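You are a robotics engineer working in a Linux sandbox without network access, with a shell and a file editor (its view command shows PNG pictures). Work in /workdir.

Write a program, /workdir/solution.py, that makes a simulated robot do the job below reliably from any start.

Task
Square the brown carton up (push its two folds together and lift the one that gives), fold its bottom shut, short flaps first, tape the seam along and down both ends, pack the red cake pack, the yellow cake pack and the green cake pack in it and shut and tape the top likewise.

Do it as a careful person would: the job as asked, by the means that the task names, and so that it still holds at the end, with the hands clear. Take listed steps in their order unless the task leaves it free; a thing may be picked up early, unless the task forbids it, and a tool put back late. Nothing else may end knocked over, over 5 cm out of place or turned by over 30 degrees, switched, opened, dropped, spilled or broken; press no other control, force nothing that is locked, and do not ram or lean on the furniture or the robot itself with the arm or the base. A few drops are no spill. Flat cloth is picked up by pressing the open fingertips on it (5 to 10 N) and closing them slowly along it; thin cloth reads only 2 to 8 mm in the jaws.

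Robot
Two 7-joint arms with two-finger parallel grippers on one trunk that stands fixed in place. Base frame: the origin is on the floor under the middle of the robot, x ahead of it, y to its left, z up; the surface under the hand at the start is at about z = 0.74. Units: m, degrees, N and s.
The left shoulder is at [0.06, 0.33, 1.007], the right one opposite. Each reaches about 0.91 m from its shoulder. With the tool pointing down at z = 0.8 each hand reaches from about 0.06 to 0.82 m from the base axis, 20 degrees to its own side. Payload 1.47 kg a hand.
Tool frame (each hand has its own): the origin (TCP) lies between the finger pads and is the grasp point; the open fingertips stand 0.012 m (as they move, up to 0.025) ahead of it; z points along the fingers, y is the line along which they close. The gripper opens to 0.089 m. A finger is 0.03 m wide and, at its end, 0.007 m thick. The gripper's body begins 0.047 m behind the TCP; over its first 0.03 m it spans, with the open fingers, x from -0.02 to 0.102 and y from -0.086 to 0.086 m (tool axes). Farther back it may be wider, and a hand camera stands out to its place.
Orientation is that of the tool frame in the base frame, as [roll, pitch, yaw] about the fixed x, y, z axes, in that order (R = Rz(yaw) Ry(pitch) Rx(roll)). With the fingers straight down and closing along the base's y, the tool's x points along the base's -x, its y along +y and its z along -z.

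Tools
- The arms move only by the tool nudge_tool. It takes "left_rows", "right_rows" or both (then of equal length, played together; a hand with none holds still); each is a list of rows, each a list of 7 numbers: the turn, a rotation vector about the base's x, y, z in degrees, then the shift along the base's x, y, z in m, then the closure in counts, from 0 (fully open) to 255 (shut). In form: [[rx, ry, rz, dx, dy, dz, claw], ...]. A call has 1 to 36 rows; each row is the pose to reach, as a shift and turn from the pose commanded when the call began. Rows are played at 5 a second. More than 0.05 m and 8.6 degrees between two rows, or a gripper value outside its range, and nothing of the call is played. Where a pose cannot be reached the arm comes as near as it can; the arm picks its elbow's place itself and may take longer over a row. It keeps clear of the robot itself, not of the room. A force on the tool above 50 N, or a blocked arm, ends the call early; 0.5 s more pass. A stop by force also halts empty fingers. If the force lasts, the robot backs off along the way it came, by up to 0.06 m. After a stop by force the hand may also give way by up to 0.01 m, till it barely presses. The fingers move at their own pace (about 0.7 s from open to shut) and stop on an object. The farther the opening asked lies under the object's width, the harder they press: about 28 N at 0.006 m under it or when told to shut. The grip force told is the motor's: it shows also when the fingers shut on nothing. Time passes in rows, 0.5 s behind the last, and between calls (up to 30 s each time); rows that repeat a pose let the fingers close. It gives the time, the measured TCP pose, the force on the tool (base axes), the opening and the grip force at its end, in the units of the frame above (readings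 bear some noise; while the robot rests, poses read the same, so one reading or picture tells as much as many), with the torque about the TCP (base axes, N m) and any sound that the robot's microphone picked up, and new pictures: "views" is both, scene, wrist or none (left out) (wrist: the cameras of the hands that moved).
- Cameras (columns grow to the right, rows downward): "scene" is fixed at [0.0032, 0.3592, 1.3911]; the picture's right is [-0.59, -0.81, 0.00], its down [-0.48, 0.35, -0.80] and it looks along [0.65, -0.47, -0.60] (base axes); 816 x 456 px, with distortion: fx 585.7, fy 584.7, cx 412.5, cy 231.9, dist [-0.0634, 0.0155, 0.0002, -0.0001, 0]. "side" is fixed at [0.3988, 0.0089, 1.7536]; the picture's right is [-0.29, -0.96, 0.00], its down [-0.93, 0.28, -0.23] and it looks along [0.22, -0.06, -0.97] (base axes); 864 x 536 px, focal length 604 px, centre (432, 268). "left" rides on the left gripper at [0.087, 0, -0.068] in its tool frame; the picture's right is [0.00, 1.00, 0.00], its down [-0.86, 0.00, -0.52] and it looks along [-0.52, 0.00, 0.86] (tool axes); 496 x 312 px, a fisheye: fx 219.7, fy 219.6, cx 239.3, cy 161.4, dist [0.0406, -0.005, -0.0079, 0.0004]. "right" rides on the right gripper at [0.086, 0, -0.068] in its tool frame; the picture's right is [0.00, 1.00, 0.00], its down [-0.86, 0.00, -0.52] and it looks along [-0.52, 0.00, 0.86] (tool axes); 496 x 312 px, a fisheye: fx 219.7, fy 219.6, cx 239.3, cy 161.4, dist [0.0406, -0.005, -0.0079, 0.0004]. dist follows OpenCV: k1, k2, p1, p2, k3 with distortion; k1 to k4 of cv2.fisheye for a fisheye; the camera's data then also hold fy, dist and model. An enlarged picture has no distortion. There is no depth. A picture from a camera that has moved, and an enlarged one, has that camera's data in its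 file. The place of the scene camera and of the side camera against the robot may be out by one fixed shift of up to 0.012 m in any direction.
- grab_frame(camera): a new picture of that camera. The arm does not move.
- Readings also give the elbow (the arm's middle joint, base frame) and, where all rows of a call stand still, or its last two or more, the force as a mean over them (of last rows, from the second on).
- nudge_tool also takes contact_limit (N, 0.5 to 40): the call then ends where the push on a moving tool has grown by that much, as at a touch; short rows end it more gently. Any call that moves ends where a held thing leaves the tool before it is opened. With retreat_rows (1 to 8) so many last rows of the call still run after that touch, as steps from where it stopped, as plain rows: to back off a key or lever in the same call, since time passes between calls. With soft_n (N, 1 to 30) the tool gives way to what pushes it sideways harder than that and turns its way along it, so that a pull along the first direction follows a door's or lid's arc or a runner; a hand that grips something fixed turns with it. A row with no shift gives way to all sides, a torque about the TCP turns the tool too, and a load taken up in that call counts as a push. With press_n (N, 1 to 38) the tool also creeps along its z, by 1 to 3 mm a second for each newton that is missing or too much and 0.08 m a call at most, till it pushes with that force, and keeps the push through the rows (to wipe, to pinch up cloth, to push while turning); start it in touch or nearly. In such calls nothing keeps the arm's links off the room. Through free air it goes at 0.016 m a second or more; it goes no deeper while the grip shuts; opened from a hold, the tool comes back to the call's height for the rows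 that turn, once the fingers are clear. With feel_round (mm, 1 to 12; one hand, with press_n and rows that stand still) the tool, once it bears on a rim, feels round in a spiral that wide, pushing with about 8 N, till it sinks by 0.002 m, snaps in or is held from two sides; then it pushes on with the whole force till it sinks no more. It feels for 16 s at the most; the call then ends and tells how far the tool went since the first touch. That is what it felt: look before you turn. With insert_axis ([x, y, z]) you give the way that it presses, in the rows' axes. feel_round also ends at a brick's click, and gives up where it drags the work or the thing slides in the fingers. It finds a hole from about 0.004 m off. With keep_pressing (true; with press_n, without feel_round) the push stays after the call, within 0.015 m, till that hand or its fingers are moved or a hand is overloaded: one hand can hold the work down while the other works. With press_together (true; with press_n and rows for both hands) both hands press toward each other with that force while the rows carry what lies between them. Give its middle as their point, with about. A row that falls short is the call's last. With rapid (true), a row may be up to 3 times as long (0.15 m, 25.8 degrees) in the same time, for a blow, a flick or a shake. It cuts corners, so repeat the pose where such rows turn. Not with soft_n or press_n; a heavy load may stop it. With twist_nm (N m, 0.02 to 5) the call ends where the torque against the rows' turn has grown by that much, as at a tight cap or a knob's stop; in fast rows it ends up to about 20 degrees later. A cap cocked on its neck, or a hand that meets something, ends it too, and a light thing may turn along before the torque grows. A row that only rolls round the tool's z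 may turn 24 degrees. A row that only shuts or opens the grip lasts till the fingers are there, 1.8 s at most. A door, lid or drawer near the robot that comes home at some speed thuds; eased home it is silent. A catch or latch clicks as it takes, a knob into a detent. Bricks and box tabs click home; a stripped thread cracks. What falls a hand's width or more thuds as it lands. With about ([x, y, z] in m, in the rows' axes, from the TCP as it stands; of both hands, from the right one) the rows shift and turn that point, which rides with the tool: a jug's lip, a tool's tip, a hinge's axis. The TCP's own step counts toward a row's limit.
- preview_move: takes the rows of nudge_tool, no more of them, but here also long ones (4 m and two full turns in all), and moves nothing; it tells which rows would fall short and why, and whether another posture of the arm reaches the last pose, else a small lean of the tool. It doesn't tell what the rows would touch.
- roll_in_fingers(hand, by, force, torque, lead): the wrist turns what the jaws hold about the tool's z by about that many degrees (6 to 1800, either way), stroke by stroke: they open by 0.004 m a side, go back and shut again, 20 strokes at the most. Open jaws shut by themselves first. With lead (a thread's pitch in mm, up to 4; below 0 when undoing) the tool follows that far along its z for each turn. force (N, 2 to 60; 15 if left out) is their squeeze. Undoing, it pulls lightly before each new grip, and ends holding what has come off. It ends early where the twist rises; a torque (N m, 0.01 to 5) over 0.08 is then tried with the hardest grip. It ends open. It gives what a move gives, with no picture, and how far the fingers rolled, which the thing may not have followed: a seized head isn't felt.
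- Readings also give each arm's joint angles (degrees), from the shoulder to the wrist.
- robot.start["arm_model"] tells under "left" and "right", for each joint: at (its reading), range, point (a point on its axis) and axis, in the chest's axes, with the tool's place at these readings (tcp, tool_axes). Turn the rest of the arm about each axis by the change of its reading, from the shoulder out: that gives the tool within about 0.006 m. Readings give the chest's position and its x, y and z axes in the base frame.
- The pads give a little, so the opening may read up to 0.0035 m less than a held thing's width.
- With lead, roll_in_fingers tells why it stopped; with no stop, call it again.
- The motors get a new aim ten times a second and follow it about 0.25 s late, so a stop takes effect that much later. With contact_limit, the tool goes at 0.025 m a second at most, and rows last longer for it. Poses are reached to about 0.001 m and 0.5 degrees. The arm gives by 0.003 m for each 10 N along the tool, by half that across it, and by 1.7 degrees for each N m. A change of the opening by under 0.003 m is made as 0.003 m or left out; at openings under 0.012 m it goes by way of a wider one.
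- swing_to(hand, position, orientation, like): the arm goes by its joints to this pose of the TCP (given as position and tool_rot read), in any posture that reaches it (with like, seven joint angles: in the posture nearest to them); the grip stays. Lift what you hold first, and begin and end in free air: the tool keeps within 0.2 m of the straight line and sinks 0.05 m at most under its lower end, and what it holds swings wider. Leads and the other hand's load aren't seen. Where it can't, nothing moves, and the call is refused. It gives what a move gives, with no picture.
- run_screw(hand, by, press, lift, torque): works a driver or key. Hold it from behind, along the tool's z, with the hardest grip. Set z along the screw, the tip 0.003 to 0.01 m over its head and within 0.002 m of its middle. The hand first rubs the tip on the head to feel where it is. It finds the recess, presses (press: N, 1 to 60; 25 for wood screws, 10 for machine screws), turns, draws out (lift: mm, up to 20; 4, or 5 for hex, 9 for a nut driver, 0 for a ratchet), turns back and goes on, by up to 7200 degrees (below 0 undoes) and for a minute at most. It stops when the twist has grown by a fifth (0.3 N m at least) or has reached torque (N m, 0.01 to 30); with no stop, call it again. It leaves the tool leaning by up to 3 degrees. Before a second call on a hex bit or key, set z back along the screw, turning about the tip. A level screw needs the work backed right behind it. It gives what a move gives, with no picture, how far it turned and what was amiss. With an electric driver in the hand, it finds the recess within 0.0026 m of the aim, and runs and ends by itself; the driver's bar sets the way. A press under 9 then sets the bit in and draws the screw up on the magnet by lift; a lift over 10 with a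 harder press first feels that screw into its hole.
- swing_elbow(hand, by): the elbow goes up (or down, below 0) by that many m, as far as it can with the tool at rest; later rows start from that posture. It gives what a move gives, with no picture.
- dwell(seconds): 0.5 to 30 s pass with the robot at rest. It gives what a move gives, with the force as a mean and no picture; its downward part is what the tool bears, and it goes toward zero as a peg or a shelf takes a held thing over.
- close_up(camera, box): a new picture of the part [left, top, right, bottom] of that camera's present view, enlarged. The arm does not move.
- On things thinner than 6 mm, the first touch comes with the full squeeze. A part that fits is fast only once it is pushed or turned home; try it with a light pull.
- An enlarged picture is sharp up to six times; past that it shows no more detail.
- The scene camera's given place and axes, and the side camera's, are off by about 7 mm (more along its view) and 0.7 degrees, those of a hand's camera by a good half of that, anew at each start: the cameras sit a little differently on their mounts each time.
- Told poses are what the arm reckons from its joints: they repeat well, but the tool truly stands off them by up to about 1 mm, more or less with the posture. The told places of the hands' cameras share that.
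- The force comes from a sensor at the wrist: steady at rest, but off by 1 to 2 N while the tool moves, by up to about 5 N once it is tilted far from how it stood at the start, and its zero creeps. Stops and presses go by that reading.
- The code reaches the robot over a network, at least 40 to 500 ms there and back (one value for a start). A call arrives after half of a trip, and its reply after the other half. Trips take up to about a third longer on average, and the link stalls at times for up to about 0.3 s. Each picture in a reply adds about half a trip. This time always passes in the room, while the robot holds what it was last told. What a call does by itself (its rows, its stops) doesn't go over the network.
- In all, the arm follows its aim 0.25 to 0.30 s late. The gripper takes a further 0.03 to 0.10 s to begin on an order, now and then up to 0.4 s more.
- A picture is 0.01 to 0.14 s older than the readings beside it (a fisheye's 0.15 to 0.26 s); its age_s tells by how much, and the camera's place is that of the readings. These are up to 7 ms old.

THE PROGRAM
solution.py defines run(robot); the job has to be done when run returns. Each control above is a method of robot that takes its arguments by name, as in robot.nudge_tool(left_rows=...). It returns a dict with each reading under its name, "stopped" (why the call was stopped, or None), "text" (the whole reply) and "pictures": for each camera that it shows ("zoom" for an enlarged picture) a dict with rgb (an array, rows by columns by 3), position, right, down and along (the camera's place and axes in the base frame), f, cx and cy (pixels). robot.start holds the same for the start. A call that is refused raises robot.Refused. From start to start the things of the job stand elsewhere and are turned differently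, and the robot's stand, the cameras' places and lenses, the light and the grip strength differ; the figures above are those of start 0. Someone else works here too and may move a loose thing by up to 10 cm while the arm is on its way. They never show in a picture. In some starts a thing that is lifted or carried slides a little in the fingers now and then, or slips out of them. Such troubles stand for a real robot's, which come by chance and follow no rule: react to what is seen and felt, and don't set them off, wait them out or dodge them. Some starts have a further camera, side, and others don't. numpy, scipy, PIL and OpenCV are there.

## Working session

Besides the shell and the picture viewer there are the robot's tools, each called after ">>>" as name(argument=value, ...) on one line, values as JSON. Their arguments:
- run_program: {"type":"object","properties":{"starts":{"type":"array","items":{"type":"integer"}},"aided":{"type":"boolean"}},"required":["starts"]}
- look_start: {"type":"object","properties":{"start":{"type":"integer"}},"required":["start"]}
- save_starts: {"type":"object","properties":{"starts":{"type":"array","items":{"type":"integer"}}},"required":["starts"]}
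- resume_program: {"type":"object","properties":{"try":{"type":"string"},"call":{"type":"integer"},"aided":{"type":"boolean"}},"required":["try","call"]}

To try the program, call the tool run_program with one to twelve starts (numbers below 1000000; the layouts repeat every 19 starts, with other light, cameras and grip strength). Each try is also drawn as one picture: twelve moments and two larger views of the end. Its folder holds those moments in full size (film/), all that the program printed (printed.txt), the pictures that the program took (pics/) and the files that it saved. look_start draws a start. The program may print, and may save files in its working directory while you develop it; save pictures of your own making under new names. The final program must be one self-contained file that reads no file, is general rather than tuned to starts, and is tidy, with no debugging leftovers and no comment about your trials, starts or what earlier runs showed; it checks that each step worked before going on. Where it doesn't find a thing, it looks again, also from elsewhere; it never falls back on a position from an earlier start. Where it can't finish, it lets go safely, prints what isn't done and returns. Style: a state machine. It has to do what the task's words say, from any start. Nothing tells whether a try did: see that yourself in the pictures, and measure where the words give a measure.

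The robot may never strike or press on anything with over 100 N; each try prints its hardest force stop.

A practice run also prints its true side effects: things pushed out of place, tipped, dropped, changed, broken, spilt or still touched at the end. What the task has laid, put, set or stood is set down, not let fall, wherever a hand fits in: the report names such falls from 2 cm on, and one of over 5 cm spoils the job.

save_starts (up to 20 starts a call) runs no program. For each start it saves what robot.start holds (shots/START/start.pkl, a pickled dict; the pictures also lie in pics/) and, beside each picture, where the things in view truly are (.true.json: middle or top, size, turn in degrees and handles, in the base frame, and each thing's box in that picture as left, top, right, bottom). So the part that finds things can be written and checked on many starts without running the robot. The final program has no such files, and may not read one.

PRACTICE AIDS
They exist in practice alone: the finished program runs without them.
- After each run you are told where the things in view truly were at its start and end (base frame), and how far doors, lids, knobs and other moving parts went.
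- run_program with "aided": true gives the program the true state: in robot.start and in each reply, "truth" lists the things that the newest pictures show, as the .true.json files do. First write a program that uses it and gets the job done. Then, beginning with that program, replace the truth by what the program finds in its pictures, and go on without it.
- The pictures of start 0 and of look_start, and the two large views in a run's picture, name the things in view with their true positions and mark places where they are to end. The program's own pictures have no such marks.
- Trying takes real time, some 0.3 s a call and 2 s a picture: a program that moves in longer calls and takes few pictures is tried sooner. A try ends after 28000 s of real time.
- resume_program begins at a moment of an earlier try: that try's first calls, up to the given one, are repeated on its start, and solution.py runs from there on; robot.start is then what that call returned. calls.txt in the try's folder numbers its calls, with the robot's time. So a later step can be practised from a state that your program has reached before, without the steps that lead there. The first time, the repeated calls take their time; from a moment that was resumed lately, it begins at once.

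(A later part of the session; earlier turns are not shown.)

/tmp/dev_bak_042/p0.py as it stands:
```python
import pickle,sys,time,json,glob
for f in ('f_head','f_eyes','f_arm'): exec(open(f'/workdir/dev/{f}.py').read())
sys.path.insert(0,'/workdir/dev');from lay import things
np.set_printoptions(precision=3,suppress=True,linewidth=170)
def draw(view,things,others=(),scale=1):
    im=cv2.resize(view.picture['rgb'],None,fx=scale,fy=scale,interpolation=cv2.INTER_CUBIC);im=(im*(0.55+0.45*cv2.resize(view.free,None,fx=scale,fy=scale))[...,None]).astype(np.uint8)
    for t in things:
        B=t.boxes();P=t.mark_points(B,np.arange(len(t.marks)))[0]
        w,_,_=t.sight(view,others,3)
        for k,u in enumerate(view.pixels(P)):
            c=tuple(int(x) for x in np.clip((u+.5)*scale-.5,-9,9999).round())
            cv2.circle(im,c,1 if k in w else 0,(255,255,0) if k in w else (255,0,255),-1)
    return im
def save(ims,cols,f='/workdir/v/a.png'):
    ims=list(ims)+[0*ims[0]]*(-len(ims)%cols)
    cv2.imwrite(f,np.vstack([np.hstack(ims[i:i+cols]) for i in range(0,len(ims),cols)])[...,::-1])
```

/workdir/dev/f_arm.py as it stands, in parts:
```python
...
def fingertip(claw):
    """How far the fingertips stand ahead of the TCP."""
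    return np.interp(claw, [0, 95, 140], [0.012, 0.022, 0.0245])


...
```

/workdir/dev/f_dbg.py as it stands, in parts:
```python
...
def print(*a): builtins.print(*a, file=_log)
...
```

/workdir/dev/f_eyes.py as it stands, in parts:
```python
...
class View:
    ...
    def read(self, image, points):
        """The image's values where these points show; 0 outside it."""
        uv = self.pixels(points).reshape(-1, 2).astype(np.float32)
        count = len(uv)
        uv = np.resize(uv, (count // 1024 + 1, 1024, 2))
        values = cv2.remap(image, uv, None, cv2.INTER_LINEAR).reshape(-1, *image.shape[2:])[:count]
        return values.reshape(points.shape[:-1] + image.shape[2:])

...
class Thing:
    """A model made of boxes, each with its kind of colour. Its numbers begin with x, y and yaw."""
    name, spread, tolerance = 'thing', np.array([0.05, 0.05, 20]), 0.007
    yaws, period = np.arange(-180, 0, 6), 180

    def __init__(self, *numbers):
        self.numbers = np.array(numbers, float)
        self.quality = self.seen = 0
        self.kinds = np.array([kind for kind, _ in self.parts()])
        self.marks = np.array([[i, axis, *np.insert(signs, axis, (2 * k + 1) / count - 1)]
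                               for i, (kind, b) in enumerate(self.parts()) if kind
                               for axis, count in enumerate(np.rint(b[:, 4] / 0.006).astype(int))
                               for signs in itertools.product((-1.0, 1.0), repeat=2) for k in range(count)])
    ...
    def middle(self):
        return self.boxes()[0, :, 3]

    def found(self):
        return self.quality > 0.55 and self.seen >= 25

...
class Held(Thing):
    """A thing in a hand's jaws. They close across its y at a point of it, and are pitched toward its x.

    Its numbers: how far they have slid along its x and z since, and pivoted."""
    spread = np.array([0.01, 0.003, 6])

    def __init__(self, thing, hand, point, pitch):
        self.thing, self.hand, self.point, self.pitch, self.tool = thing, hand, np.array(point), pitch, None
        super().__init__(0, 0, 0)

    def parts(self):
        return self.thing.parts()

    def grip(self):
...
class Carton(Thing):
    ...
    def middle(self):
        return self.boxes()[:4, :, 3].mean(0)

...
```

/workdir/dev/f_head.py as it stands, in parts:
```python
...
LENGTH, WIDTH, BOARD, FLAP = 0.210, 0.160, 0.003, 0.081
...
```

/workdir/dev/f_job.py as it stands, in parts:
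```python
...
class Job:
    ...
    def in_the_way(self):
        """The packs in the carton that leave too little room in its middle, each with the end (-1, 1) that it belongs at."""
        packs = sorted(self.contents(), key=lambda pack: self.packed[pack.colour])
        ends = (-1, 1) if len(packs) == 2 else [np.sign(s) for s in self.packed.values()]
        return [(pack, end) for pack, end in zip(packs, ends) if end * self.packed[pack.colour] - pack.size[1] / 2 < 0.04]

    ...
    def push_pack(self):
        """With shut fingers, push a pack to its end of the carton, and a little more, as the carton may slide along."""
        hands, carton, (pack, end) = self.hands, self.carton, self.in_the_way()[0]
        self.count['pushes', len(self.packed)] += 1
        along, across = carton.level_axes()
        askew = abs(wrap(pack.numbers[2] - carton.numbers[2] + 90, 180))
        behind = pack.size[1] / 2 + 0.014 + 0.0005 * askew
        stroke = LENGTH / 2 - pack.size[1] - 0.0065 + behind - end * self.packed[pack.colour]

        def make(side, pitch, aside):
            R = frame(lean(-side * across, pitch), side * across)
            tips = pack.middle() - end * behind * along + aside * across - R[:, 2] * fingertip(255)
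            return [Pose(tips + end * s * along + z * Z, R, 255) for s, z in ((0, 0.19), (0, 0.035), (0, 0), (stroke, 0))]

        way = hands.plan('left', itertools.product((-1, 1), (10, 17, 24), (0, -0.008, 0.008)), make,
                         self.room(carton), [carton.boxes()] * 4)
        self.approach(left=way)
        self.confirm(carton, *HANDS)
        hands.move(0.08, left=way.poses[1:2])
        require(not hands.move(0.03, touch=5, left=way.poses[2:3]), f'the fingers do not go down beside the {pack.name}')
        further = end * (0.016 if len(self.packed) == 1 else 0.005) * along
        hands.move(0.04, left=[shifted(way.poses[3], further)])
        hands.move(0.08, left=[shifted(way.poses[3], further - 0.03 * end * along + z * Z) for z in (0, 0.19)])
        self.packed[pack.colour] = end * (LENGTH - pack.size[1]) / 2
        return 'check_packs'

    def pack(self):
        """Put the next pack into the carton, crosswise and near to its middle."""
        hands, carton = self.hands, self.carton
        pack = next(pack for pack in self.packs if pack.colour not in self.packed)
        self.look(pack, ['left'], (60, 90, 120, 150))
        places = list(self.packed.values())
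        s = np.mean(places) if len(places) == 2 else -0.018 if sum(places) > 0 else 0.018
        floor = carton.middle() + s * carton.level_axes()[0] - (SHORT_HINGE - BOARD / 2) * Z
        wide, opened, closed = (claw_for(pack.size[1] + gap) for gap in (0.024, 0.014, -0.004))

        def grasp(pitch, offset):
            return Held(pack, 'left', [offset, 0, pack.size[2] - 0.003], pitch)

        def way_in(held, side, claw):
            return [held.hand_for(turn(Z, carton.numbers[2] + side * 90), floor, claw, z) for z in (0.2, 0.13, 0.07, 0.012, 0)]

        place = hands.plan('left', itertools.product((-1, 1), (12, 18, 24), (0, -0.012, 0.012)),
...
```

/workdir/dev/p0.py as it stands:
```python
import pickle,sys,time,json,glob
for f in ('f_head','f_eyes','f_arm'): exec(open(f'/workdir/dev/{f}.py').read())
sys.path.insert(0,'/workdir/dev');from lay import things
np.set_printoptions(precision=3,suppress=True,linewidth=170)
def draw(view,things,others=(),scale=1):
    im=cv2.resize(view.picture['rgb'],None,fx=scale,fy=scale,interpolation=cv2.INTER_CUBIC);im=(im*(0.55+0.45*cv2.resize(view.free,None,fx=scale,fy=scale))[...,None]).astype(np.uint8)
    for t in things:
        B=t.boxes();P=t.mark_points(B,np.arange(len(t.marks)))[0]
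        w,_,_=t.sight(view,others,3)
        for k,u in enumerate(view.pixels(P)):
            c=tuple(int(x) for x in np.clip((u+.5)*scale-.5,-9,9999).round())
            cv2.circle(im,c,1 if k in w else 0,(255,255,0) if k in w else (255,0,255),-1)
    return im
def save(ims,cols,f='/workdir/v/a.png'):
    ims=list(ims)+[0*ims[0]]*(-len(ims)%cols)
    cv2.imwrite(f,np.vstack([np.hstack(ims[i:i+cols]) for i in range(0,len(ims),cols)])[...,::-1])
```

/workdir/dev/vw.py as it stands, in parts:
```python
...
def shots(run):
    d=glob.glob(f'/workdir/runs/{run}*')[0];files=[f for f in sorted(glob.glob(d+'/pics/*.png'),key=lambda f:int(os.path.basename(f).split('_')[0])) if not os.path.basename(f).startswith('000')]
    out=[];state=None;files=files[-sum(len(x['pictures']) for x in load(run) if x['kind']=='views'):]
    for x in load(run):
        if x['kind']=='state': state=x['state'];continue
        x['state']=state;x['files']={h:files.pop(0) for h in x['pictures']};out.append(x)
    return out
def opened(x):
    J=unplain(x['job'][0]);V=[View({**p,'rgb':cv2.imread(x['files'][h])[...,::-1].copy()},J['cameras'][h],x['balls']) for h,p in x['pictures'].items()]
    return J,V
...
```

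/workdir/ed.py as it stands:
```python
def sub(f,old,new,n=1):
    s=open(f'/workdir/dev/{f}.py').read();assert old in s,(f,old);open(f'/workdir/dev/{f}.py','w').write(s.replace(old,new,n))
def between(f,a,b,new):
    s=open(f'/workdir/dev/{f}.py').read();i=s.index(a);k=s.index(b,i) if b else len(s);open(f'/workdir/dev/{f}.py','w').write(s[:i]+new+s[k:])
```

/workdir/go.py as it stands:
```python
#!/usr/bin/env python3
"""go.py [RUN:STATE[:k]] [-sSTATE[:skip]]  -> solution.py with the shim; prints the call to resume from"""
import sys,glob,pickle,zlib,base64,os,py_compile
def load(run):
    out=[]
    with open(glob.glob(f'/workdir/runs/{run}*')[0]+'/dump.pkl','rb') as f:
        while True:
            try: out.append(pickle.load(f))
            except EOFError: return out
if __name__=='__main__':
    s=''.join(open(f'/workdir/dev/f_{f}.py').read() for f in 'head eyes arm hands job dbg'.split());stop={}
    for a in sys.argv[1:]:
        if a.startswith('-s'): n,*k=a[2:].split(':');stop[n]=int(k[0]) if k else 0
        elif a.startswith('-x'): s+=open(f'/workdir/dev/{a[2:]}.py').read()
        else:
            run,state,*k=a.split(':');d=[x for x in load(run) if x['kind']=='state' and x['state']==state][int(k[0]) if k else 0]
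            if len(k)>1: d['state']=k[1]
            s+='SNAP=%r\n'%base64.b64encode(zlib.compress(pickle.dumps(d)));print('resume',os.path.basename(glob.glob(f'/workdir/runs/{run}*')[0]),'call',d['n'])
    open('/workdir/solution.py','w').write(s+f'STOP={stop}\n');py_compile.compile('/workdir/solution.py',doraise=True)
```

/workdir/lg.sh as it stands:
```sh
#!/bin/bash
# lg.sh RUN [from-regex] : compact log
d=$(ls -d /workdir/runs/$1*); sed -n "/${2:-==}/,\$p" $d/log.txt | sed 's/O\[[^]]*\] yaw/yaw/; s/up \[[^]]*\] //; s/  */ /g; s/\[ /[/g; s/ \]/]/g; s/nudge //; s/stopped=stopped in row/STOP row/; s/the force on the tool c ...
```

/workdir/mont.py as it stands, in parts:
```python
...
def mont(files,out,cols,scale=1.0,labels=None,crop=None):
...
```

```bash
cd /workdir && ./lg.sh 043 | cut -c1-220 | head -120
```

```text
== check_packs call 360 t=0 cpu=0
 [361] swing left [91. 22. -66. 87. 30. 80. 113.] -> [85. 28. -64. 80. 32. 84. 113.] 598.3s gaps 0.144 0.148 GOT [83. 26. -60. 80. 30. 84. 114.]
 [362] swing right [115. 20. -126. 116. 36. 84. 70.] -> [113. 22. -113. 107. 28. 84. 84.] 1.1s gaps 0.128 0.063 GOT [109. 24. -111. 106. 30. 85. 83.]
 true [364, 365] C[0.497 -0.126 0.787] yaw -69.5 tilt 0.0 th 89.6 bb=90 bt=-29 fb=90 ft=-20 lb=90 rb=90 red[0.583, 0.136, 0.759]-107 yellow[0.624, 0.28, 0.759]-2 green[0.728, 0.133, 0.759]178
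 fit yellow[0.624 0.279 -182.334] q0.90/35
 fit Gun[0.686 -0.479 1.192] q0.84/32
 fit Carton[0.496 -0.127][-69.3 90.2 0.6 2.4 -29.8 -19.4] q0.81/332
== pack call 365 t=600 cpu=4
 true [368] C[0.497 -0.126 0.787] yaw -69.5 tilt 0.0 th 89.6 bb=90 bt=-29 fb=90 ft=-20 lb=90 rb=90 red[0.583, 0.136, 0.759]-107 yellow[0.624, 0.28, 0.759]-2 green[0.728, 0.133, 0.759]178
 fit Carton[0.496 -0.128][-69.2 89.8 0.6 1.5 -31.2 -21.1] q0.87/157
 fit yellow[0.622 0.28 -182.011] q0.84/44
 fit green[0.726 0.135 -181.067] q0.74/38
 fit Gun[0.685 -0.481 -11.886] q0.70/68
 fit red[0.581 0.136 -106.605] q0.89/41
 plan left (1, 24, 0.012) [0.4 1.5 1.5 1.5] [77. 34. -34. 78. -5. 64. 72.]
 [370] t=614 L[0.585 0.148 0.865] F[1.2 0. -0.3] w0.0809 g0 
 true [372] C[0.497 -0.126 0.787] yaw -69.5 tilt 0.0 th 89.6 bb=90 bt=-29 fb=90 ft=-20 lb=90 rb=90 red[0.583, 0.136, 0.759]-107 yellow[0.624, 0.28, 0.759]-2 green[0.728, 0.133, 0.759]178
 fit red[0.581 0.135 72.979] q0.86/39
 [373] t=618 L[0.584 0.148 0.815] F[1. -0.3 -0.4] w0.0809 g0 
 [374] t=620 L[0.585 0.148 0.775] F[1. 0.2 -0.2] w0.0809 g0 
 [375] t=622 L[0.585 0.147 0.775] F[1. -0.6 -0.1] w0.0547 g10 
 [376] t=624 L[0.585 0.147 0.875] F[1. 0. -2.3] w0.0545 g10 
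 [379] swing left [54. 28. -31. 102. -11. 58. 105.] -> [61. -22. -39. 115. -38. 87. 101.] 4.3s gaps 0.056 0.274 GOT [56. -21. -35. 115. -36. 86. 100.]
 true [383, 384] C[0.497 -0.126 0.787] yaw -69.5 tilt 0.0 th 89.6 bb=90 bt=-29 fb=90 ft=-20 lb=90 rb=90 red[0.503, -0.142, 0.966]-159 yellow[0.624, 0.28, 0.759]-2 green[0.728, 0.133, 0.759]178 blue[0.686, -0.49, 0.769]0
 fit Carton[0.495 -0.125][-69.2 89.3 0.1 -0.2 -25.1 -19.9] q0.88/224
 true [386] C[0.497 -0.126 0.787] yaw -69.5 tilt 0.0 th 89.6 bb=90 bt=-29 fb=90 ft=-20 lb=90 rb=90 red[0.503, -0.142, 0.966]-159 yellow[0.624, 0.28, 0.759]-2 green[0.728, 0.133, 0.759]178 blue[0.686, -0.49, 0.769]0
 feel [0. 0. 0.] q0.70/15
 [387] t=639 L[0.513 -0.139 0.981] F[0.8 -0.2 -1.9] w0.0545 g10 
 [388] t=648 L[0.513 -0.139 0.782] F[0.7 0.1 -1.5] w0.0545 g10 STOP row 36 (left hand): touch
 [389] t=649 L[0.513 -0.139 0.782] F[0.9 -0.1 -0.2] w0.0703 g0 
 [390] t=652 L[0.514 -0.139 0.982] F[0.6 0.2 0.1] w0.0703 g0 
== check_packs call 390 t=652 cpu=8
 [393] t=656 L[0.496 -0.05 1.071] F[0.8 -0.4 -0.2] w0.0888 g0 
 true [396, 397] C[0.497 -0.126 0.787] yaw -69.7 tilt 0.0 th 89.6 bb=90 bt=-29 fb=90 ft=-20 lb=90 rb=90 red[0.502, -0.142, 0.765]-159 yellow[0.624, 0.28, 0.759]-2 green[0.728, 0.133, 0.759]178
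 fit yellow[0.624 0.279 -182.2] q0.89/40
 fit Gun[0.684 -0.484 -1.289] q0.95/34
 fit Carton[0.496 -0.127][-69.3 90.3 0.7 2.8 -29.7 -19.3] q0.85/330
 fit red[0.501 -0.144 20.964] q0.68/90
== push_pack call 397 t=660 cpu=12
 plan left (1, 10, -0.008) [0.6 1.5 1.5 1.5] [70. 25. -26. 86. 2. 68. 67.]
 [401] t=670 L[0.475 -0.109 0.979] F[0.9 -0.1 -0.1] w0.0000 g23 
 true [403, 404] C[0.497 -0.126 0.787] yaw -69.7 tilt 0.0 th 89.6 bb=90 bt=-29 fb=90 ft=-20 lb=90 rb=90 red[0.502, -0.142, 0.765]-159 yellow[0.624, 0.28, 0.759]-2 green[0.728, 0.133, 0.759]178
 fit Carton[0.496 -0.126][-69.3 89.7 -0.4 1.6 -32.9 -19.5] q0.90/262
 [405] t=674 L[0.475 -0.109 0.824] F[0.9 -0.1 0.1] w0.0000 g23 
 [406] t=677 L[0.475 -0.111 0.797] F[2. -0.8 2.3] w0.0000 g22 STOP row 6 (left hand): touch
push_pack: the fingers do not go down beside the red pack
== recover call 406 t=677 cpu=12
 [407] t=681 L[0.473 -0.11 1.] F[1.2 0. -0.2] w0.0000 g23 
== take_stock call 407 t=681 cpu=12
 [409] t=684 L[0.496 0.007 1.048] F[1.3 -0.3 0.] w0.0888 g0 
 [410] swing right [94. 29. -122. 121. 25. 77. 97.] -> [110. 23. -114. 108. 31. 84. 81.] 2.1s gaps 0.132 0.157 GOT [107. 26. -113. 107. 34. 86. 78.]
 true [412, 413] C[0.497 -0.126 0.787] yaw -69.7 tilt 0.0 th 89.6 bb=90 bt=-29 fb=90 ft=-20 lb=90 rb=90 red[0.502, -0.142, 0.765]-159 yellow[0.624, 0.28, 0.759]-2 green[0.728, 0.133, 0.759]178
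 fit yellow[0.623 0.278 -182.826] q0.86/39
 fit Gun[0.687 -0.487 0.769] q0.73/40
 fit Carton[0.496 -0.127][-69.3 89.9 0.7 1.9 -29.2 -18.1] q0.82/352
== spread_flaps call 413 t=688 cpu=19
 true [415, 416] C[0.497 -0.126 0.787] yaw -69.7 tilt 0.0 th 89.6 bb=90 bt=-29 fb=90 ft=-20 lb=90 rb=90 red[0.502, -0.142, 0.765]-159 yellow[0.624, 0.28, 0.759]-2 green[0.728, 0.133, 0.759]178
 fit yellow[0.623 0.278 -182.058] q0.86/38
 fit Gun[0.686 -0.486 0.973] q0.73/39
 fit Carton[0.496 -0.127][-69.3 89.9 0.8 1.7 -29.2 -18.1] q0.83/353
== check_packs call 416 t=696 cpu=22
 true [420, 421] C[0.497 -0.126 0.787] yaw -69.7 tilt 0.0 th 89.6 bb=90 bt=-29 fb=90 ft=-20 lb=90 rb=90 red[0.502, -0.142, 0.765]-159 yellow[0.624, 0.28, 0.759]-2 green[0.728, 0.133, 0.759]178
 fit yellow[0.624 0.278 -182.058] q0.91/39
 fit Gun[0.685 -0.48 1.011] q0.97/32
 fit Carton[0.497 -0.127][-69.4 90.2 0.7 2.6 -29.7 -19.1] q0.84/331
 fit red[0.502 -0.145 21.061] q0.68/90
== push_pack call 421 t=703 cpu=26
 plan left (1, 10, -0.008) [0.6 1.5 1.5 1.5] [64. 24. -17. 86. -2. 68. 69.]
 [425] t=713 L[0.475 -0.109 0.979] F[1. -0.3 -0.2] w0.0000 g22 
 true [427, 428] C[0.497 -0.126 0.787] yaw -69.7 tilt 0.0 th 89.6 bb=90 bt=-29 fb=90 ft=-20 lb=90 rb=90 red[0.502, -0.142, 0.765]-159 yellow[0.624, 0.28, 0.759]-2 green[0.728, 0.133, 0.759]178
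 fit Carton[0.496 -0.126][-69.3 89.6 -0.3 1.5 -33.6 -19.7] q0.89/262
 [429] t=718 L[0.475 -0.11 0.825] F[1.1 0. -0.2] w0.0000 g23 
 [430] t=720 L[0.475 -0.11 0.797] F[1. 0.3 1.6] w0.0000 g23 STOP row 6 (left hand): touch
push_pack: the fingers do not go down beside the red pack
== recover call 430 t=720 cpu=27
 [431] t=724 L[0.473 -0.11 0.999] F[1. 0. -0.2] w0.0000 g22 
== take_stock call 431 t=724 cpu=27
 [433] t=728 L[0.497 0.007 1.048] F[1.2 -0.1 0.] w0.0888 g0 
 true [436, 437] C[0.497 -0.126 0.787] yaw -69.7 tilt 0.0 th 89.6 bb=90 bt=-29 fb=90 ft=-20 lb=90 rb=90 red[0.502, -0.142, 0.765]-159 yellow[0.624, 0.28, 0.759]-2 green[0.728, 0.133, 0.759]178
 fit yellow[0.623 0.277 -183.344] q0.87/41
 fit Gun[0.686 -0.487 1.583] q0.70/41
 fit Carton[0.496 -0.127][-69.3 90. 1.1 1.6 -28.9 -18.1] q0.82/350
== spread_flaps call 437 t=730 cpu=33
 true [439, 440] C[0.497 -0.126 0.787] yaw -69.7 tilt 0.0 th 89.6 bb=90 bt=-29 fb=90 ft=-20 lb=90 rb=90 red[0.502, -0.142, 0.765]-159 yellow[0.624, 0.28, 0.759]-2 green[0.728, 0.133, 0.759]178
 fit yellow[0.623 0.277 -183.075] q0.87/41
 fit Gun[0.686 -0.488 1.254] q0.72/38
 fit Carton[0.496 -0.127][-69.3 90. 1.3 1.5 -28.9 -18.] q0.83/350
== check_packs call 440 t=738 cpu=36
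 true [444, 445] C[0.497 -0.126 0.787] yaw -69.7 tilt 0.0 th 89.6 bb=90 bt=-29 fb=90 ft=-20 lb=90 rb=90 red[0.502, -0.142, 0.765]-159 yellow[0.624, 0.28, 0.759]-2 green[0.728, 0.133, 0.759]178
 fit yellow[0.624 0.278 -181.951] q0.91/39
 fit Gun[0.685 -0.481 1.223] q0.92/31
 fit Carton[0.497 -0.127][-69.4 90.2 1.1 2.7 -29.8 -19.1] q0.84/330
 fit red[0.501 -0.145 20.822] q0.68/90
== push_pack call 445 t=746 cpu=40
 plan left (1, 10, -0.008) [0.6 1.5 1.5 1.5] [36. 24. 17. 85. -18. 70. 79.]
 [449] t=755 L[0.475 -0.109 0.979] F[1.3 0. -0.2] w0.0000 g22 
 true [451, 452] C[0.497 -0.126 0.787] yaw -69.7 tilt 0.0 th 89.6 bb=90 bt=-29 fb=90 ft=-20 lb=90 rb=90 red[0.502, -0.142, 0.765]-159 yellow[0.624, 0.28, 0.759]-2 green[0.728, 0.133, 0.759]178
 fit Carton[0.496 -0.126][-69.3 89.6 -0.4 1.7 -33.3 -19.3] q0.89/261
 [453] t=760 L[0.475 -0.11 0.824] F[1. -0.3 0.2] w0.0000 g22 
 [454] t=762 L[0.476 -0.111 0.797] F[0.8 0.7 2.1] w0.0000 g23 STOP row 6 (left hand): touch
push_pack: the fingers do not go down beside the red pack
== recover call 454 t=762 cpu=41
 [455] t=766 L[0.473 -0.111 1.] F[1.2 -0.1 0.1] w0.0000 g23 
== take_stock call 455 t=766 cpu=41
 [456] swing left [39. 24. 15. 82. -16. 72. 78.] -> [27. 4. 3. 103. 19. 64. 113.] 1.7s gaps 0.086 0.146 GOT [24. 4. 7. 103. 19. 64. 113.]
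 [457] t=770 L[0.496 0.008 1.049] F[1.1 -0.3 0.1] w0.0883 g0 
 true [460, 461] C[0.497 -0.126 0.787] yaw -69.7 tilt 0.1 th 89.6 bb=90 bt=-29 fb=90 ft=-20 lb=90 rb=90 red[0.502, -0.142, 0.765]-159 yellow[0.624, 0.28, 0.759]-2 green[0.728, 0.133, 0.759]178
 fit yellow[0.623 0.278 -183.181] q0.87/41
 fit Gun[0.685 -0.486 -0.437] q0.74/41
 fit Carton[0.496 -0.127][-69.3 89.9 0.9 1.8 -29.2 -17.8] q0.82/350
== spread_flaps call 461 t=773 cpu=48
 true [463, 464] C[0.497 -0.126 0.787] yaw -69.7 tilt 0.1 th 89.6 bb=90 bt=-29 fb=90 ft=-20 lb=90 rb=90 red[0.502, -0.142, 0.765]-159 yellow[0.624, 0.28, 0.759]-2 green[0.728, 0.133, 0.759]178
 fit yellow[0.624 0.278 -183.306] q0.87/41
 fit Gun[0.686 -0.487 -0.111] q0.80/40
 fit Carton[0.496 -0.127][-69.3 89.9 0.9 1.8 -29.1 -18.] q0.81/353
== check_packs call 464 t=782 cpu=51
 true [468, 469] C[0.497 -0.126 0.787] yaw -69.7 tilt 0.1 th 89.6 bb=90 bt=-29 fb=90 ft=-20 lb=90 rb=90 red[0.502, -0.142, 0.765]-159 yellow[0.624, 0.28, 0.759]-2 green[0.728, 0.133, 0.759]178
 fit yellow[0.624 0.278 -182.141] q0.89/39
 fit Gun[0.685 -0.48 1.471] q0.88/37
 fit Carton[0.497 -0.127][-69.4 90.3 0.9 2.9 -29.8 -17.7] q0.81/330
```

```bash
cd /workdir && ./lg.sh 043 | tail -n +121 | grep -v '^ true\|^ fit' | cut -c1-200 | head -90
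```

```text
== pack call 469 t=789 cpu=54
 plan left (1, 12, -0.012) [0.5 1.5 1.5 1.5] [36. 25. 19. 84. -21. 70. 81.]
 [475] t=802 L[0.611 0.279 0.865] F[1. -0.3 0.1] w0.0809 g0 
 [478] t=805 L[0.61 0.279 0.815] F[1.2 0.1 -0.3] w0.0804 g0 
 [479] t=808 L[0.61 0.279 0.774] F[1. -0.3 -0.1] w0.0804 g0 
 [480] t=810 L[0.61 0.279 0.775] F[0.7 0.3 -0.1] w0.0547 g10 
 [481] t=812 L[0.61 0.279 0.875] F[1. -0.1 -2.1] w0.0547 g10 
 [484] swing left [-53. 30. 64. 116. -41. 44. 32.] -> [27. -3. 21. 98. -10. 81. 70.] 4.1s gaps 0.083 0.170 GOT [15. -2. 32. 97. -10. 81. 70.]
 feel [0. 0. 0.] q0.68/14
 [491] t=825 L[0.48 -0.114 0.982] F[0.9 -0.1 -2.] w0.0547 g10 
 [492] t=833 L[0.479 -0.114 0.818] F[1.3 0. -1.4] w0.0547 g10 STOP row 30 (left hand): touch
pack: the yellow pack does not come to rest on the floor
== recover call 492 t=833 cpu=58
 [493] t=837 L[0.476 -0.116 1.026] F[1.3 -0.3 -2.2] w0.0547 g10 
 plan left () [1.5 1.5 1.5 1.5] [-17. 16. 23. 118. -12. 36. 12.]
 feel [0. 0. 0.] q0.68/14
 [499] t=847 L[0.611 0.279 0.789] F[1.1 -0.3 -1.7] w0.0547 g10 
 [500] t=849 L[0.611 0.28 0.775] F[0.9 0. -1.8] w0.0545 g10 STOP row 6 (left hand): touch
 [501] t=851 L[0.611 0.279 0.775] F[1.3 -0.1 0.1] w0.0811 g0 
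 [502] t=852 L[0.61 0.279 0.875] F[1.1 -0.4 -0.2] w0.0811 g0 
== take_stock call 502 t=852 cpu=58
 [506] swing left [-15. 16. 21. 119. -11. 35. 11.] -> [86. 24. -63. 84. 31. 81. 112.] 4.6s gaps 0.080 0.093 GOT [84. 23. -60. 84. 29. 81. 113.]
 [507] t=860 L[0.497 -0.04 1.068] F[1. -0.3 0.3] w0.0888 g0 
== spread_flaps call 510 t=861 cpu=65
== check_packs call 513 t=870 cpu=68
== pack call 518 t=876 cpu=71
 plan left (1, 24, 0.012) [0.5 1.5 1.5 1.4] [89. 31. -48. 89. 0. 60. 68.]
 [524] t=890 L[0.635 0.279 0.865] F[0.7 0. 0.5] w0.0799 g0 
 [527] t=893 L[0.635 0.278 0.815] F[1.2 -0.4 0.] w0.0799 g0 
 [528] t=895 L[0.636 0.278 0.775] F[0.9 -0.5 0.6] w0.0799 g0 
 [529] t=897 L[0.635 0.279 0.775] F[0.3 -0.3 0.8] w0.0547 g11 
 [530] t=900 L[0.636 0.278 0.875] F[0.9 0. -1.7] w0.0547 g11 
 feel [0. 0. 0.] q0.67/10
 [539] t=911 L[0.501 -0.106 0.982] F[0.7 0.1 -1.7] w0.0547 g12 
 [540] t=918 L[0.501 -0.106 0.818] F[0.9 -0.1 -1.7] w0.0545 g11 STOP row 30 (left hand): touch
pack: the yellow pack does not come to rest on the floor
== recover call 540 t=918 cpu=75
 [541] t=923 L[0.496 -0.107 1.024] F[1.2 0.2 -2.] w0.0545 g11 
 plan left () [1.5 1.5 1.5 1.5] [123. -34. -114. 119. -61. 34. 46.]
 feel [0. 0. 0.] q0.67/10
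 [546] t=930 L[0.636 0.278 0.79] F[1. 0. -1.7] w0.0545 g11 
 [547] t=931 L[0.636 0.278 0.775] F[0.9 0. -1.7] w0.0545 g11 STOP row 6 (left hand): touch
 [548] t=933 L[0.635 0.278 0.775] F[0.7 0. 0.4] w0.0811 g0 
 [549] t=934 L[0.635 0.279 0.875] F[0.6 0.4 0.] w0.0811 g0 
== take_stock call 549 t=934 cpu=76
 [553] t=941 L[0.497 0.007 1.048] F[0.9 0.1 0.2] w0.0888 g0 
== spread_flaps call 556 t=942 cpu=82
== check_packs call 560 t=951 cpu=85
== pack call 566 t=960 cpu=88
 plan left (1, 24, 0.012) [0.5 1.5 1.5 1.4] [91. 32. -50. 89. 2. 60. 67.]
 [573] t=974 L[0.636 0.277 0.865] F[0.9 0.1 0.3] w0.0799 g0 
 [576] t=977 L[0.636 0.277 0.815] F[0.7 0.2 0.] w0.0799 g0 
 [577] t=979 L[0.636 0.278 0.775] F[0.9 -0.3 0.1] w0.0799 g0 
 [578] t=981 L[0.636 0.278 0.775] F[-0.6 0.9 2.1] w0.0545 g12 
 [579] t=983 L[0.636 0.277 0.875] F[0.8 -0.3 -1.8] w0.0545 g12 
 feel [0. 0. 0.] q0.67/10
 [588] t=993 L[0.501 -0.106 0.982] F[0.4 0.1 -1.8] w0.0545 g13 
 [589] t=1001 L[0.502 -0.106 0.818] F[0.4 0.3 -1.9] w0.0545 g12 STOP row 30 (left hand): touch
pack: the yellow pack does not come to rest on the floor
== recover call 589 t=1001 cpu=92
 [590] t=1005 L[0.496 -0.108 1.025] F[0.6 0.2 -2.2] w0.0545 g12 
 plan left () [1.5 1.5 1.5 1.5] [123. -34. -114. 119. -61. 34. 46.]
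 feel [0. 0. 0.] q0.67/10
 [595] t=1014 L[0.636 0.277 0.791] F[0.5 0.5 -2.] w0.0545 g12 
 [596] t=1016 L[0.637 0.277 0.775] F[0.2 0.4 -1.8] w0.0545 g12 STOP row 6 (left hand): touch
 [597] t=1018 L[0.637 0.277 0.774] F[0.3 0.4 0.3] w0.0811 g0 
 [598] t=1020 L[0.637 0.277 0.874] F[0.7 0.4 0.1] w0.0811 g0 
== take_stock call 598 t=1020 cpu=92
 [602] t=1027 L[0.497 0.007 1.048] F[0.7 -0.1 0.2] w0.0888 g0 
== spread_flaps call 605 t=1028 cpu=99
== check_packs call 608 t=1036 cpu=102
== pack call 614 t=1044 cpu=105
 plan left (1, 24, 0.012) [0.5 1.5 1.5 1.4] [91. 32. -50. 89. 2. 60. 67.]
 [621] t=1058 L[0.636 0.278 0.865] F[0.5 0. -0.2] w0.0799 g0 
 [624] t=1061 L[0.637 0.277 0.816] F[0.5 0. 0.6] w0.0799 g0 
 [625] t=1064 L[0.636 0.278 0.775] F[0.5 0.4 0.] w0.0799 g0 
 [626] t=1065 L[0.636 0.278 0.775] F[1.2 0.3 -0.1] w0.0545 g12 
 [627] t=1068 L[0.636 0.277 0.875] F[0.7 0.4 -2.1] w0.0545 g12 
 feel [0. 0. 0.] q0.60/10
 [636] t=1078 L[0.502 -0.106 0.982] F[0.5 0.2 -2.] w0.0545 g12 
 [637] t=1085 L[0.502 -0.106 0.818] F[0.8 0.3 -1.2] w0.0545 g12 STOP row 30 (left hand): touch
pack: the yellow pack does not come to rest on the floor
 [638] t=1090 L[0.496 -0.108 1.025] F[0.3 0.4 -1.8] w0.0545 g12 
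 plan left () [1.5 1.5 1.5 1.5] [124. -33. -115. 119. -60. 33. 46.]
 feel [0. 0. 0.] q0.67/10
 [643] t=1097 L[0.637 0.278 0.79] F[0.8 0.5 -1.9] w0.0545 g12 
 [644] t=1098 L[0.636 0.279 0.775] F[0.3 0.1 -1.4] w0.0545 g12 STOP row 6 (left hand): touch
 [645] t=1100 L[0.636 0.278 0.775] F[0.6 0. 0.1] w0.0811 g0 
 [646] t=1102 L[0.636 0.278 0.875] F[0.5 0.1 0.3] w0.0811 g0 
 [647] t=1104 L[0.63 0.278 0.99] F[0.6 0.2 0.] w0.0811 g0 
```

```bash
cd /workdir && ls runs/043_start0/pics | head -30; cat dev/vw.py; cat mont.py
```

```text
412_right.json
412_right.png
416_left.json
416_left.png
417_right.json
417_right.png
420_left.json
420_left.png
425_left.json
425_left.png
436_left.json
436_left.png
437_right.json
437_right.png
439_left.json
439_left.png
450_left.json
450_left.png
451_right.json
451_right.png
457_left.json
457_left.png
458_right.json
458_right.png
467_left.json
467_left.png
468_right.json
468_right.png
470_left.json
470_left.png
"""offline access to the views of a run: V(run) -> list of dicts with .views (View objects), job state"""
import pickle,sys,time,json,glob,os
for f in ('f_head','f_eyes','f_arm','f_hands','f_job'): exec(compile(open(f'/workdir/dev/{f}.py').read(),f,'exec'))
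_d=open('/workdir/dev/f_dbg.py').read();exec(_d[_d.index('def plain'):_d.index('class Spy')]);exec(_d[_d.index('def tell'):_d.index('def snapshot')])
sys.path.insert(0,'/workdir');from go import load
np.set_printoptions(precision=3,suppress=True,linewidth=170)
_p=open('/workdir/dev/p0.py').read();exec(_p[_p.index('def draw'):])
def shots(run):
    d=glob.glob(f'/workdir/runs/{run}*')[0];files=[f for f in sorted(glob.glob(d+'/pics/*.png'),key=lambda f:int(os.path.basename(f).split('_')[0])) if not os.path.basename(f).startswith('000')]
    out=[];state=None;files=files[-sum(len(x['pictures']) for x in load(run) if x['kind']=='views'):]
    for x in load(run):
        if x['kind']=='state': state=x['state'];continue
        x['state']=state;x['files']={h:files.pop(0) for h in x['pictures']};out.append(x)
    return out
def opened(x):
    J=unplain(x['job'][0]);V=[View({**p,'rgb':cv2.imread(x['files'][h])[...,::-1].copy()},J['cameras'][h],x['balls']) for h,p in x['pictures'].items()]
    return J,V
def at(run,n): return opened([x for x in shots(run) if n in x['n'].values()][0])
import sys
from PIL import Image, ImageDraw
def mont(files,out,cols,scale=1.0,labels=None,crop=None):
    ims=[Image.open(f).convert('RGB') for f in files]
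    if crop: ims=[i.crop(crop) for i in ims]
    w=int(max(i.width for i in ims)*scale);h=int(max(i.height for i in ims)*scale)
    rows=(len(ims)+cols-1)//cols
    M=Image.new('RGB',(w*cols,h*rows))
    for k,i in enumerate(ims):
        i=i.resize((int(i.width*scale),int(i.height*scale)),Image.LANCZOS)
        d=ImageDraw.Draw(i); d.text((3,3),labels[k] if labels else files[k][-28:],fill=(255,255,0))
        M.paste(i,((k%cols)*w,(k//cols)*h))
    M.save(out)
if __name__=='__main__':
    mont(sys.argv[4:],sys.argv[1],int(sys.argv[2]),float(sys.argv[3]))
```

```bash
cd /workdir && sed -n '/def draw/,$p' dev/p0.py; cat > dev/v3.py <<'E'
exec(open('/workdir/dev/vw.py').read())
out=[]
for x in shots('043'):
    J,V=opened(x)
    if J['held'] and len(V)==1 and len(out)<3:
        h=J['held'];P=V[0].picture
        Rc=np.array([[0,-.86,-.52],[1,0,0],[0,-.52,.86]]);R=Rotation.from_matrix(V[0].told_axes@np.linalg.inv(Rc)).as_matrix()
        print(x['n'],x['files']);out.append(x['files']['left'])
from mont import mont
mont(out,'v/a.png',3,1)
E
python3 dev/v3.py
```

```text
def draw(view,things,others=(),scale=1):
    im=cv2.resize(view.picture['rgb'],None,fx=scale,fy=scale,interpolation=cv2.INTER_CUBIC);im=(im*(0.55+0.45*cv2.resize(view.free,None,fx=scale,fy=scale))[...,None]).astype(np.uint8)
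    for t in things:
        B=t.boxes();P=t.mark_points(B,np.arange(len(t.marks)))[0]
        w,_,_=t.sight(view,others,3)
        for k,u in enumerate(view.pixels(P)):
            c=tuple(int(x) for x in np.clip((u+.5)*scale-.5,-9,9999).round())
            cv2.circle(im,c,1 if k in w else 0,(255,255,0) if k in w else (255,0,255),-1)
    return im
def save(ims,cols,f='/workdir/v/a.png'):
    ims=list(ims)+[0*ims[0]]*(-len(ims)%cols)
    cv2.imwrite(f,np.vstack([np.hstack(ims[i:i+cols]) for i in range(0,len(ims),cols)])[...,::-1])
{'left': 386} {'left': '/workdir/runs/043_start0/pics/439_left.png'}
{'left': 490} {'left': '/workdir/runs/043_start0/pics/548_left.png'}
{'left': 498} {'left': '/workdir/runs/043_start0/pics/557_left.png'}
```

View /workdir/v/a.png

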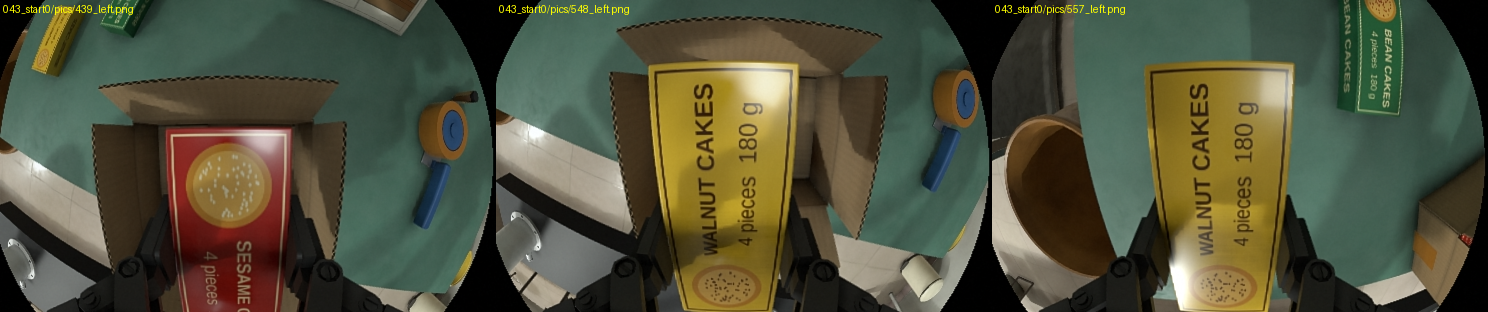

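```bash
cd /workdir && python3 - <<'E'
from ed import *
sub('f_eyes',"    spread = np.array([0.01, 0.003, 6])\n","    spread, least_seen = np.array([0.006, 0.006, 8]), 8\n")
sub('f_eyes',"    yaws, period = np.arange(-180, 0, 6), 180\n","    yaws, period, least_seen = np.arange(-180, 0, 6), 180, 25\n")
sub('f_eyes',"self.seen >= 25","self.seen >= self.least_seen")
sub('f_job',"""        behind = pack.size[1] / 2 + 0.014 + 0.0005 * askew
        stroke = LENGTH / 2 - pack.size[1] - 0.0065 + behind - end * self.packed[pack.colour]
""","""        here = self.packed[pack.colour]
        behind = min([pack.size[1] / 2 + 0.021 + 0.0005 * askew, *(abs(s - here) / 2 for s in self.packed.values() if s != here)])
        stroke = LENGTH / 2 - pack.size[1] - 0.008 + behind - end * here
""")
sub('f_job',"tips = pack.middle() - end * behind * along + aside * across - R[:, 2] * fingertip(255)","tips = pack.middle() + 0.004 * Z - end * behind * along + aside * across - R[:, 2] * fingertip(255)")
sub('f_job',"- pack.size[1] / 2 < 0.04]","- pack.size[1] / 2 < 0.0435]")
sub('f_job',"for gap in (0.024, 0.014, -0.004))","for gap in (0.024, 0.01, -0.004))")
E
./go.py 043:push_pack:0 -stake_gun
```

```text
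resume 043_start0 call 397
```

>>> resume_program(try="043_start0", call=397, aided=true)

```text
start 0: the program ran to its end; ended at 1284 s after 369 calls; force stops 0; side effects: none; picture: runs/044_start0/film.png
truly, at the start (base frame, m): brown carton middle [0.583, -0.168, 0.742], turned -117.0 degrees; red cake pack middle [0.583, 0.136, 0.759], turned -107.0 degrees; brown carton inside top [0.547, -0.15, 0.823], turned -117.0 degrees; yellow cake pack middle [0.624, 0.28, 0.759], turned -2.0 degrees; green cake pack middle [0.728, 0.133, 0.759], turned 178.0 degrees; brown carton back bottom flap middle [0.433, -0.271, 0.751], turned to 0.0 degrees (shut 90.0, open 0.0); brown carton right bottom flap middle [0.425, -0.295, 0.745], turned to -0.0 degrees (shut 90.0, open 0.0); brown carton front bottom flap middle [0.506, -0.128, 0.742], turned to 0.0 degrees (shut 90.0, open 0.0); brown carton back wall middle [0.51, -0.31, 0.751], turned to 178.0 degrees (shut 90.0, open 0.0); brown carton left bottom flap middle [0.521, -0.108, 0.748], turned to 0.0 degrees (shut 90.0, open 0.0); brown carton left wall middle [0.594, -0.145, 0.748], turned to 2.0 degrees (shut 90.0, open 0.0); brown carton back top flap middle [0.587, -0.349, 0.751], turned to 0.0 degrees (shut 90.0, open 0.0); brown carton front top flap middle [0.66, -0.207, 0.742], turned to 0.0 degrees (shut 90.0, open 0.0); brown carton left top flap middle [0.668, -0.183, 0.748], turned to 0.0 degrees (shut 90.0, open 0.0)
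truly, at the end (base frame, m): brown carton middle [0.56, -0.095, 0.787], turned -72.0 degrees; red cake pack middle [0.507, -0.178, 0.766], turned -150.0 degrees; brown carton inside top [0.482, -0.119, 0.748], turned -72.0 degrees; yellow cake pack middle [0.478, -0.105, 0.765], turned 18.0 degrees; green cake pack middle [0.737, 0.129, 0.759], turned 174.0 degrees; brown carton right top flap middle [0.514, -0.221, 0.87], turned to -0.0 degrees (shut 90.0, open 0.0); brown carton back top flap middle [0.385, -0.151, 0.869], turned to -28.6 degrees (shut 90.0, open 0.0); brown carton right wall middle [0.514, -0.222, 0.787], turned to 89.6 degrees (shut 90.0, open 0.0); brown carton front top flap middle [0.573, -0.09, 0.871], turned to -19.5 degrees (shut 90.0, open 0.0); brown carton back wall middle [0.404, -0.145, 0.787], turned to 90.4 degrees (shut 90.0, open 0.0); brown carton right bottom flap middle [0.502, -0.183, 0.746], turned to 89.8 degrees (shut 90.0, open 0.0); brown carton left top flap middle [0.449, -0.018, 0.87], turned to 0.0 degrees (shut 90.0, open 0.0); leaflet middle [0.931, -0.12, 0.873], turned -84.0 degrees; brown carton back bottom flap middle [0.443, -0.133, 0.742], turned to 90.1 degrees (shut 90.0, open 0.0); brown carton front bottom flap middle [0.521, -0.107, 0.742], turned to 90.1 degrees (shut 90.0, open 0.0); brown carton left wall middle [0.449, -0.018, 0.787], turned to 89.6 degrees (shut 90.0, open 0.0)
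truly, parts that move: brown carton back bottom flap turns from 90 (shut) to 0 (open) degrees: 0 at the start, 0 to 90.2 on the way, 90.1 at the end; brown carton right bottom flap turns from 90 (shut) to 0 (open) degrees: -0 at the start, -0 to 89.9 on the way, 89.8 at the end; brown carton front bottom flap turns from 90 (shut) to 0 (open) degrees: 0 at the start, 0 to 90.2 on the way, 90.1 at the end; brown carton back wall turns from 90 (shut) to 0 (open) degrees: 178 at the start, 90.4 to 178 on the way, 90.4 at the end; brown carton left bottom flap turns from 90 (shut) to 0 (open) degrees: 0 at the start, 0 to 89.9 on the way, 89.8 at the end; brown carton left wall turns from 90 (shut) to 0 (open) degrees: 2 at the start, 2 to 89.6 on the way, 89.6 at the end; brown carton back top flap turns from 90 (shut) to 0 (open) degrees: 0 at the start, -28.7 to 0 on the way, -28.6 at the end; brown carton front top flap turns from 90 (shut) to 0 (open) degrees: 0 at the start, -19.5 to 0 on the way, -19.5 at the end
```

```bash
cd /workdir && cat > lg2.sh <<'E'
#!/bin/bash
# lg2.sh RUN [from-regex] : very compact log (no fits of other things, truth only when changed)
./lg.sh "$@" | python3 -c "
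import sys,re
last=''
for l in sys.stdin:
    l=l.rstrip()
    if l.startswith(' true'):
        k=re.sub(r'^ true \[[^]]*\]','',l);k=re.sub(r' (blue|bb=90|fb=90|lb=90|rb=90)\S*( -?[\d.]+,? ?-?[\d.]+\]\S*)?','',k).replace('0.','.').replace(', ',' ')
        if k!=last: print(' T'+k)
        last=k
    elif 'swing' in l and not re.search(r'gaps (0.00|0.01|-)|gaps \S+ (0.00|0.01|-)',l): pass
    else: print(l.replace('0.','.') if l.startswith(' [') or l.startswith(' fit') else l)
"
E
chmod +x lg2.sh; ./lg2.sh 044 | grep -v 'fit Gun\|fit green' | cut -c1-170 | head -75
```

```text
== push_pack call 397 t=0 cpu=0
 plan left (1, 10, -0.008) [0.7 1.5 1.5 1.5] [71. 24. -26. 87. 1. 67. 67.]
 [401] t=666 L[.472 -.103 .983] F[.9 -.3 .3] w.0000 g23
 T C[.497 -.126 .787] yaw -69.7 tilt .0 th 89.6 bt=-29 ft=-20 red[.502 -.142 .765]-159 yellow[.624 .28 .759]-2 green[.728 .133 .759]178
 fit Carton[.496 -.126][-69.3 89.7 -.5 1.7 -33.4 -19.8] q.88/267
 [405] t=671 L[.472 -.103 .828] F[.8 -.3 -.6] w.0000 g23
 [406] t=674 L[.472 -.102 .793] F[1. -.3 .2] w.0000 g22
 [407] t=676 L[.503 -.185 .793] F[.1 .9 1.] w.0000 g22
 [408] t=680 L[.492 -.157 .983] F[1. -.3 -.3] w.0000 g22
== check_packs call 408 t=680 cpu=1
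 [411] t=684 L[.496 -.05 1.071] F[1.2 -.3 .] w.0888 g0
 T C[.51 -.161 .787] yaw -67.4 tilt .0 th 89.6 bt=-29 ft=-20 red[.538 -.215 .766]-141 yellow[.624 .28 .759]-2 green[.728 .133 .759]178
 fit yellow[.624 .279 -181.946] q.91/39
 fit Carton[.509 -.16][-67.1 9. 1.4 1.6 -29.8 -18.9] q.84/314
 fit red[.537 -.214 38.777] q.84/71
== push_pack call 415 t=687 cpu=5
 plan left (1, 17, 0) [0.7 1.5 1. 1.5] [67. 39. -23. 64. -2. 74. 73.]
 [419] t=696 L[.508 -.165 .982] F[.9 -.3 .] w.0000 g22
 fit Carton[.509 -.161][-67.1 89.8 -.2 1.4 -34.6 -19.7] q.85/263
 [423] t=701 L[.508 -.165 .828] F[1.1 -.1 .2] w.0000 g23
 [424] t=703 L[.509 -.165 .792] F[1.1 -.1 .2] w.0000 g22
 [425] t=705 L[.529 -.214 .793] F[.6 .9 .3] w.0000 g22
 [426] t=708 L[.517 -.187 .982] F[.9 . .] w.0000 g23
== check_packs call 426 t=708 cpu=6
 [429] t=713 L[.509 -.084 1.07] F[1.2 -.3 .] w.0888 g0
 T C[.527 -.196 .787] yaw -68.8 tilt .0 th 89.6 bt=-29 ft=-20 red[.553 -.251 .766]-144 yellow[.624 .28 .759]-2 green[.728 .133 .759]178
 fit yellow[.623 .277 -183.184] q.90/46
 fit Carton[.526 -.195][-68.6 89.8 1.1 1.4 -29.5 -18.1] q.84/313
 fit red[.553 -.25 36.204] q.84/72
== push_pack call 433 t=716 cpu=9
 plan left (1, 24, 0.008) [0.5 1.5 0.2 1.5] [64. 50. -18. 48. -9. 77. 76.]
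 [437] t=726 L[.531 -.199 .981] F[1.3 . .1] w.0000 g22
 fit Carton[.525 -.196][-68.5 89.6 -.1 2.1 -38.5 -19.4] q.85/248
 [441] t=731 L[.53 -.199 .826] F[1.2 .3 .2] w.0000 g23
 [442] t=733 L[.531 -.199 .791] F[1.1 -.1 .1] w.0000 g23
 [443] t=735 L[.547 -.241 .791] F[1.4 -.3 .1] w.0000 g23
 [444] t=738 L[.536 -.214 .98] F[1. -.1 -.3] w.0000 g23
== check_packs call 444 t=738 cpu=10
 [447] t=743 L[.487 -.129 1.07] F[1.2 . -.2] w.0883 g0
 T C[.539 -.224 .787] yaw -71.6 tilt .1 th 89.6 bt=-29 ft=-20 red[.565 -.282 .766]-149 yellow[.624 .28 .759]-2 green[.728 .133 .759]178
 fit Carton[.538 -.224][-71.2 9. .3 1.5 -29. -19.6] q.83/285
 fit red[.564 -.282 31.37] q.90/83
== pack call 451 t=746 cpu=13
 fit Carton[.538 -.232][-7.1 89.2 .3 1.5 -29.2 -24.2] q1.08/70
 fit yellow[.622 .279 -181.696] q.89/40
 plan left (1, 24, 0.012) [0.6 1.5 0.2 1.4] [67. 55. -31. 42. 3. 78. 68.]
 [458] t=760 L[.634 .278 .865] F[1. -.5 -.1] w.0809 g0
 fit yellow[.624 .279 -1.796] q.89/39
 [461] t=763 L[.634 .277 .815] F[.8 -.5 .] w.0809 g0
 [462] t=765 L[.634 .278 .775] F[1. -.1 -.1] w.0809 g0
 [463] t=767 L[.634 .278 .775] F[.9 .2 -.2] w.0547 g10
 [464] t=770 L[.634 .278 .874] F[.9 -.2 -2.3] w.0547 g10
 [468] swing left [7. 22. -53. 79. -14. 43. 56.] -> [67. 55. -31. 42. 3. 78. 68.] 1.6s gaps .052 .009
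 T C[.539 -.224 .787] yaw -71.6 tilt .1 th 89.6 bt=-29 ft=-20 red[.565 -.282 .766]-149 yellow[.534 -.207 .967]19 green[.728 .133 .759]178
 fit Carton[.538 -.225][-71.3 9.1 -.5 1.5 -29.2 -19.7] q.93/201
 feel [0. 0. 0.] q0.53/10
 [474] t=780 L[.544 -.204 .982] F[1. -.1 -2.] w.0547 g10
 [475] t=789 L[.543 -.204 .782] F[1.1 .1 -2.2] w.0547 g10 STOP row 36 (left hand): touch
 [476] t=791 L[.543 -.204 .782] F[1. . -.4] w.0665 g0
 [477] t=794 L[.544 -.203 .982] F[.5 -.2 -.2] w.0665 g0
== check_packs call 477 t=794 cpu=17
 [478] swing left [67. 54. -3. 42. 2. 78. 69.] -> [61. 56. -46. 43. 6. 78. 91.] 1.5s gaps .061 .010
 [481] t=800 L[.499 -.158 1.071] F[1.2 -.3 -.1] w.0888 g0
 T C[.539 -.224 .787] yaw -71.6 tilt .1 th 89.6 bt=-29 ft=-20 red[.565 -.282 .766]-149 yellow[.535 -.209 .765]19 green[.728 .133 .759]178
 fit Carton[.538 -.224][-71.2 9.1 .5 2.1 -29.1 -19.3] q.82/336
 fit red[.564 -.283 31.384] q.79/67
 fit yellow[.534 -.21 18.513] q.64/68
== push_pack call 485 t=803 cpu=20
push_pack: the left arm has no clear way for the next move
== recover call 485 t=803 cpu=20
== take_stock call 485 t=803 cpu=20
 fit Carton[.538 -.225][-71.1 9.4 1. .6 -29.2 -19.7] q.87/361
 plan left (55, -20, -1) [1.2 1.5 1.5 1.5] [70. 35. -43. 114. 85. 57. 88.]
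 plan right (63, 20, -1) [0.7 1.3 1.5 1.5] [131. -32. -146. 114. 24. 44. 30.]
 [494] t=824 R[.588 -.393 .805] F[.5 -.1 .1] w.0595 g0
```

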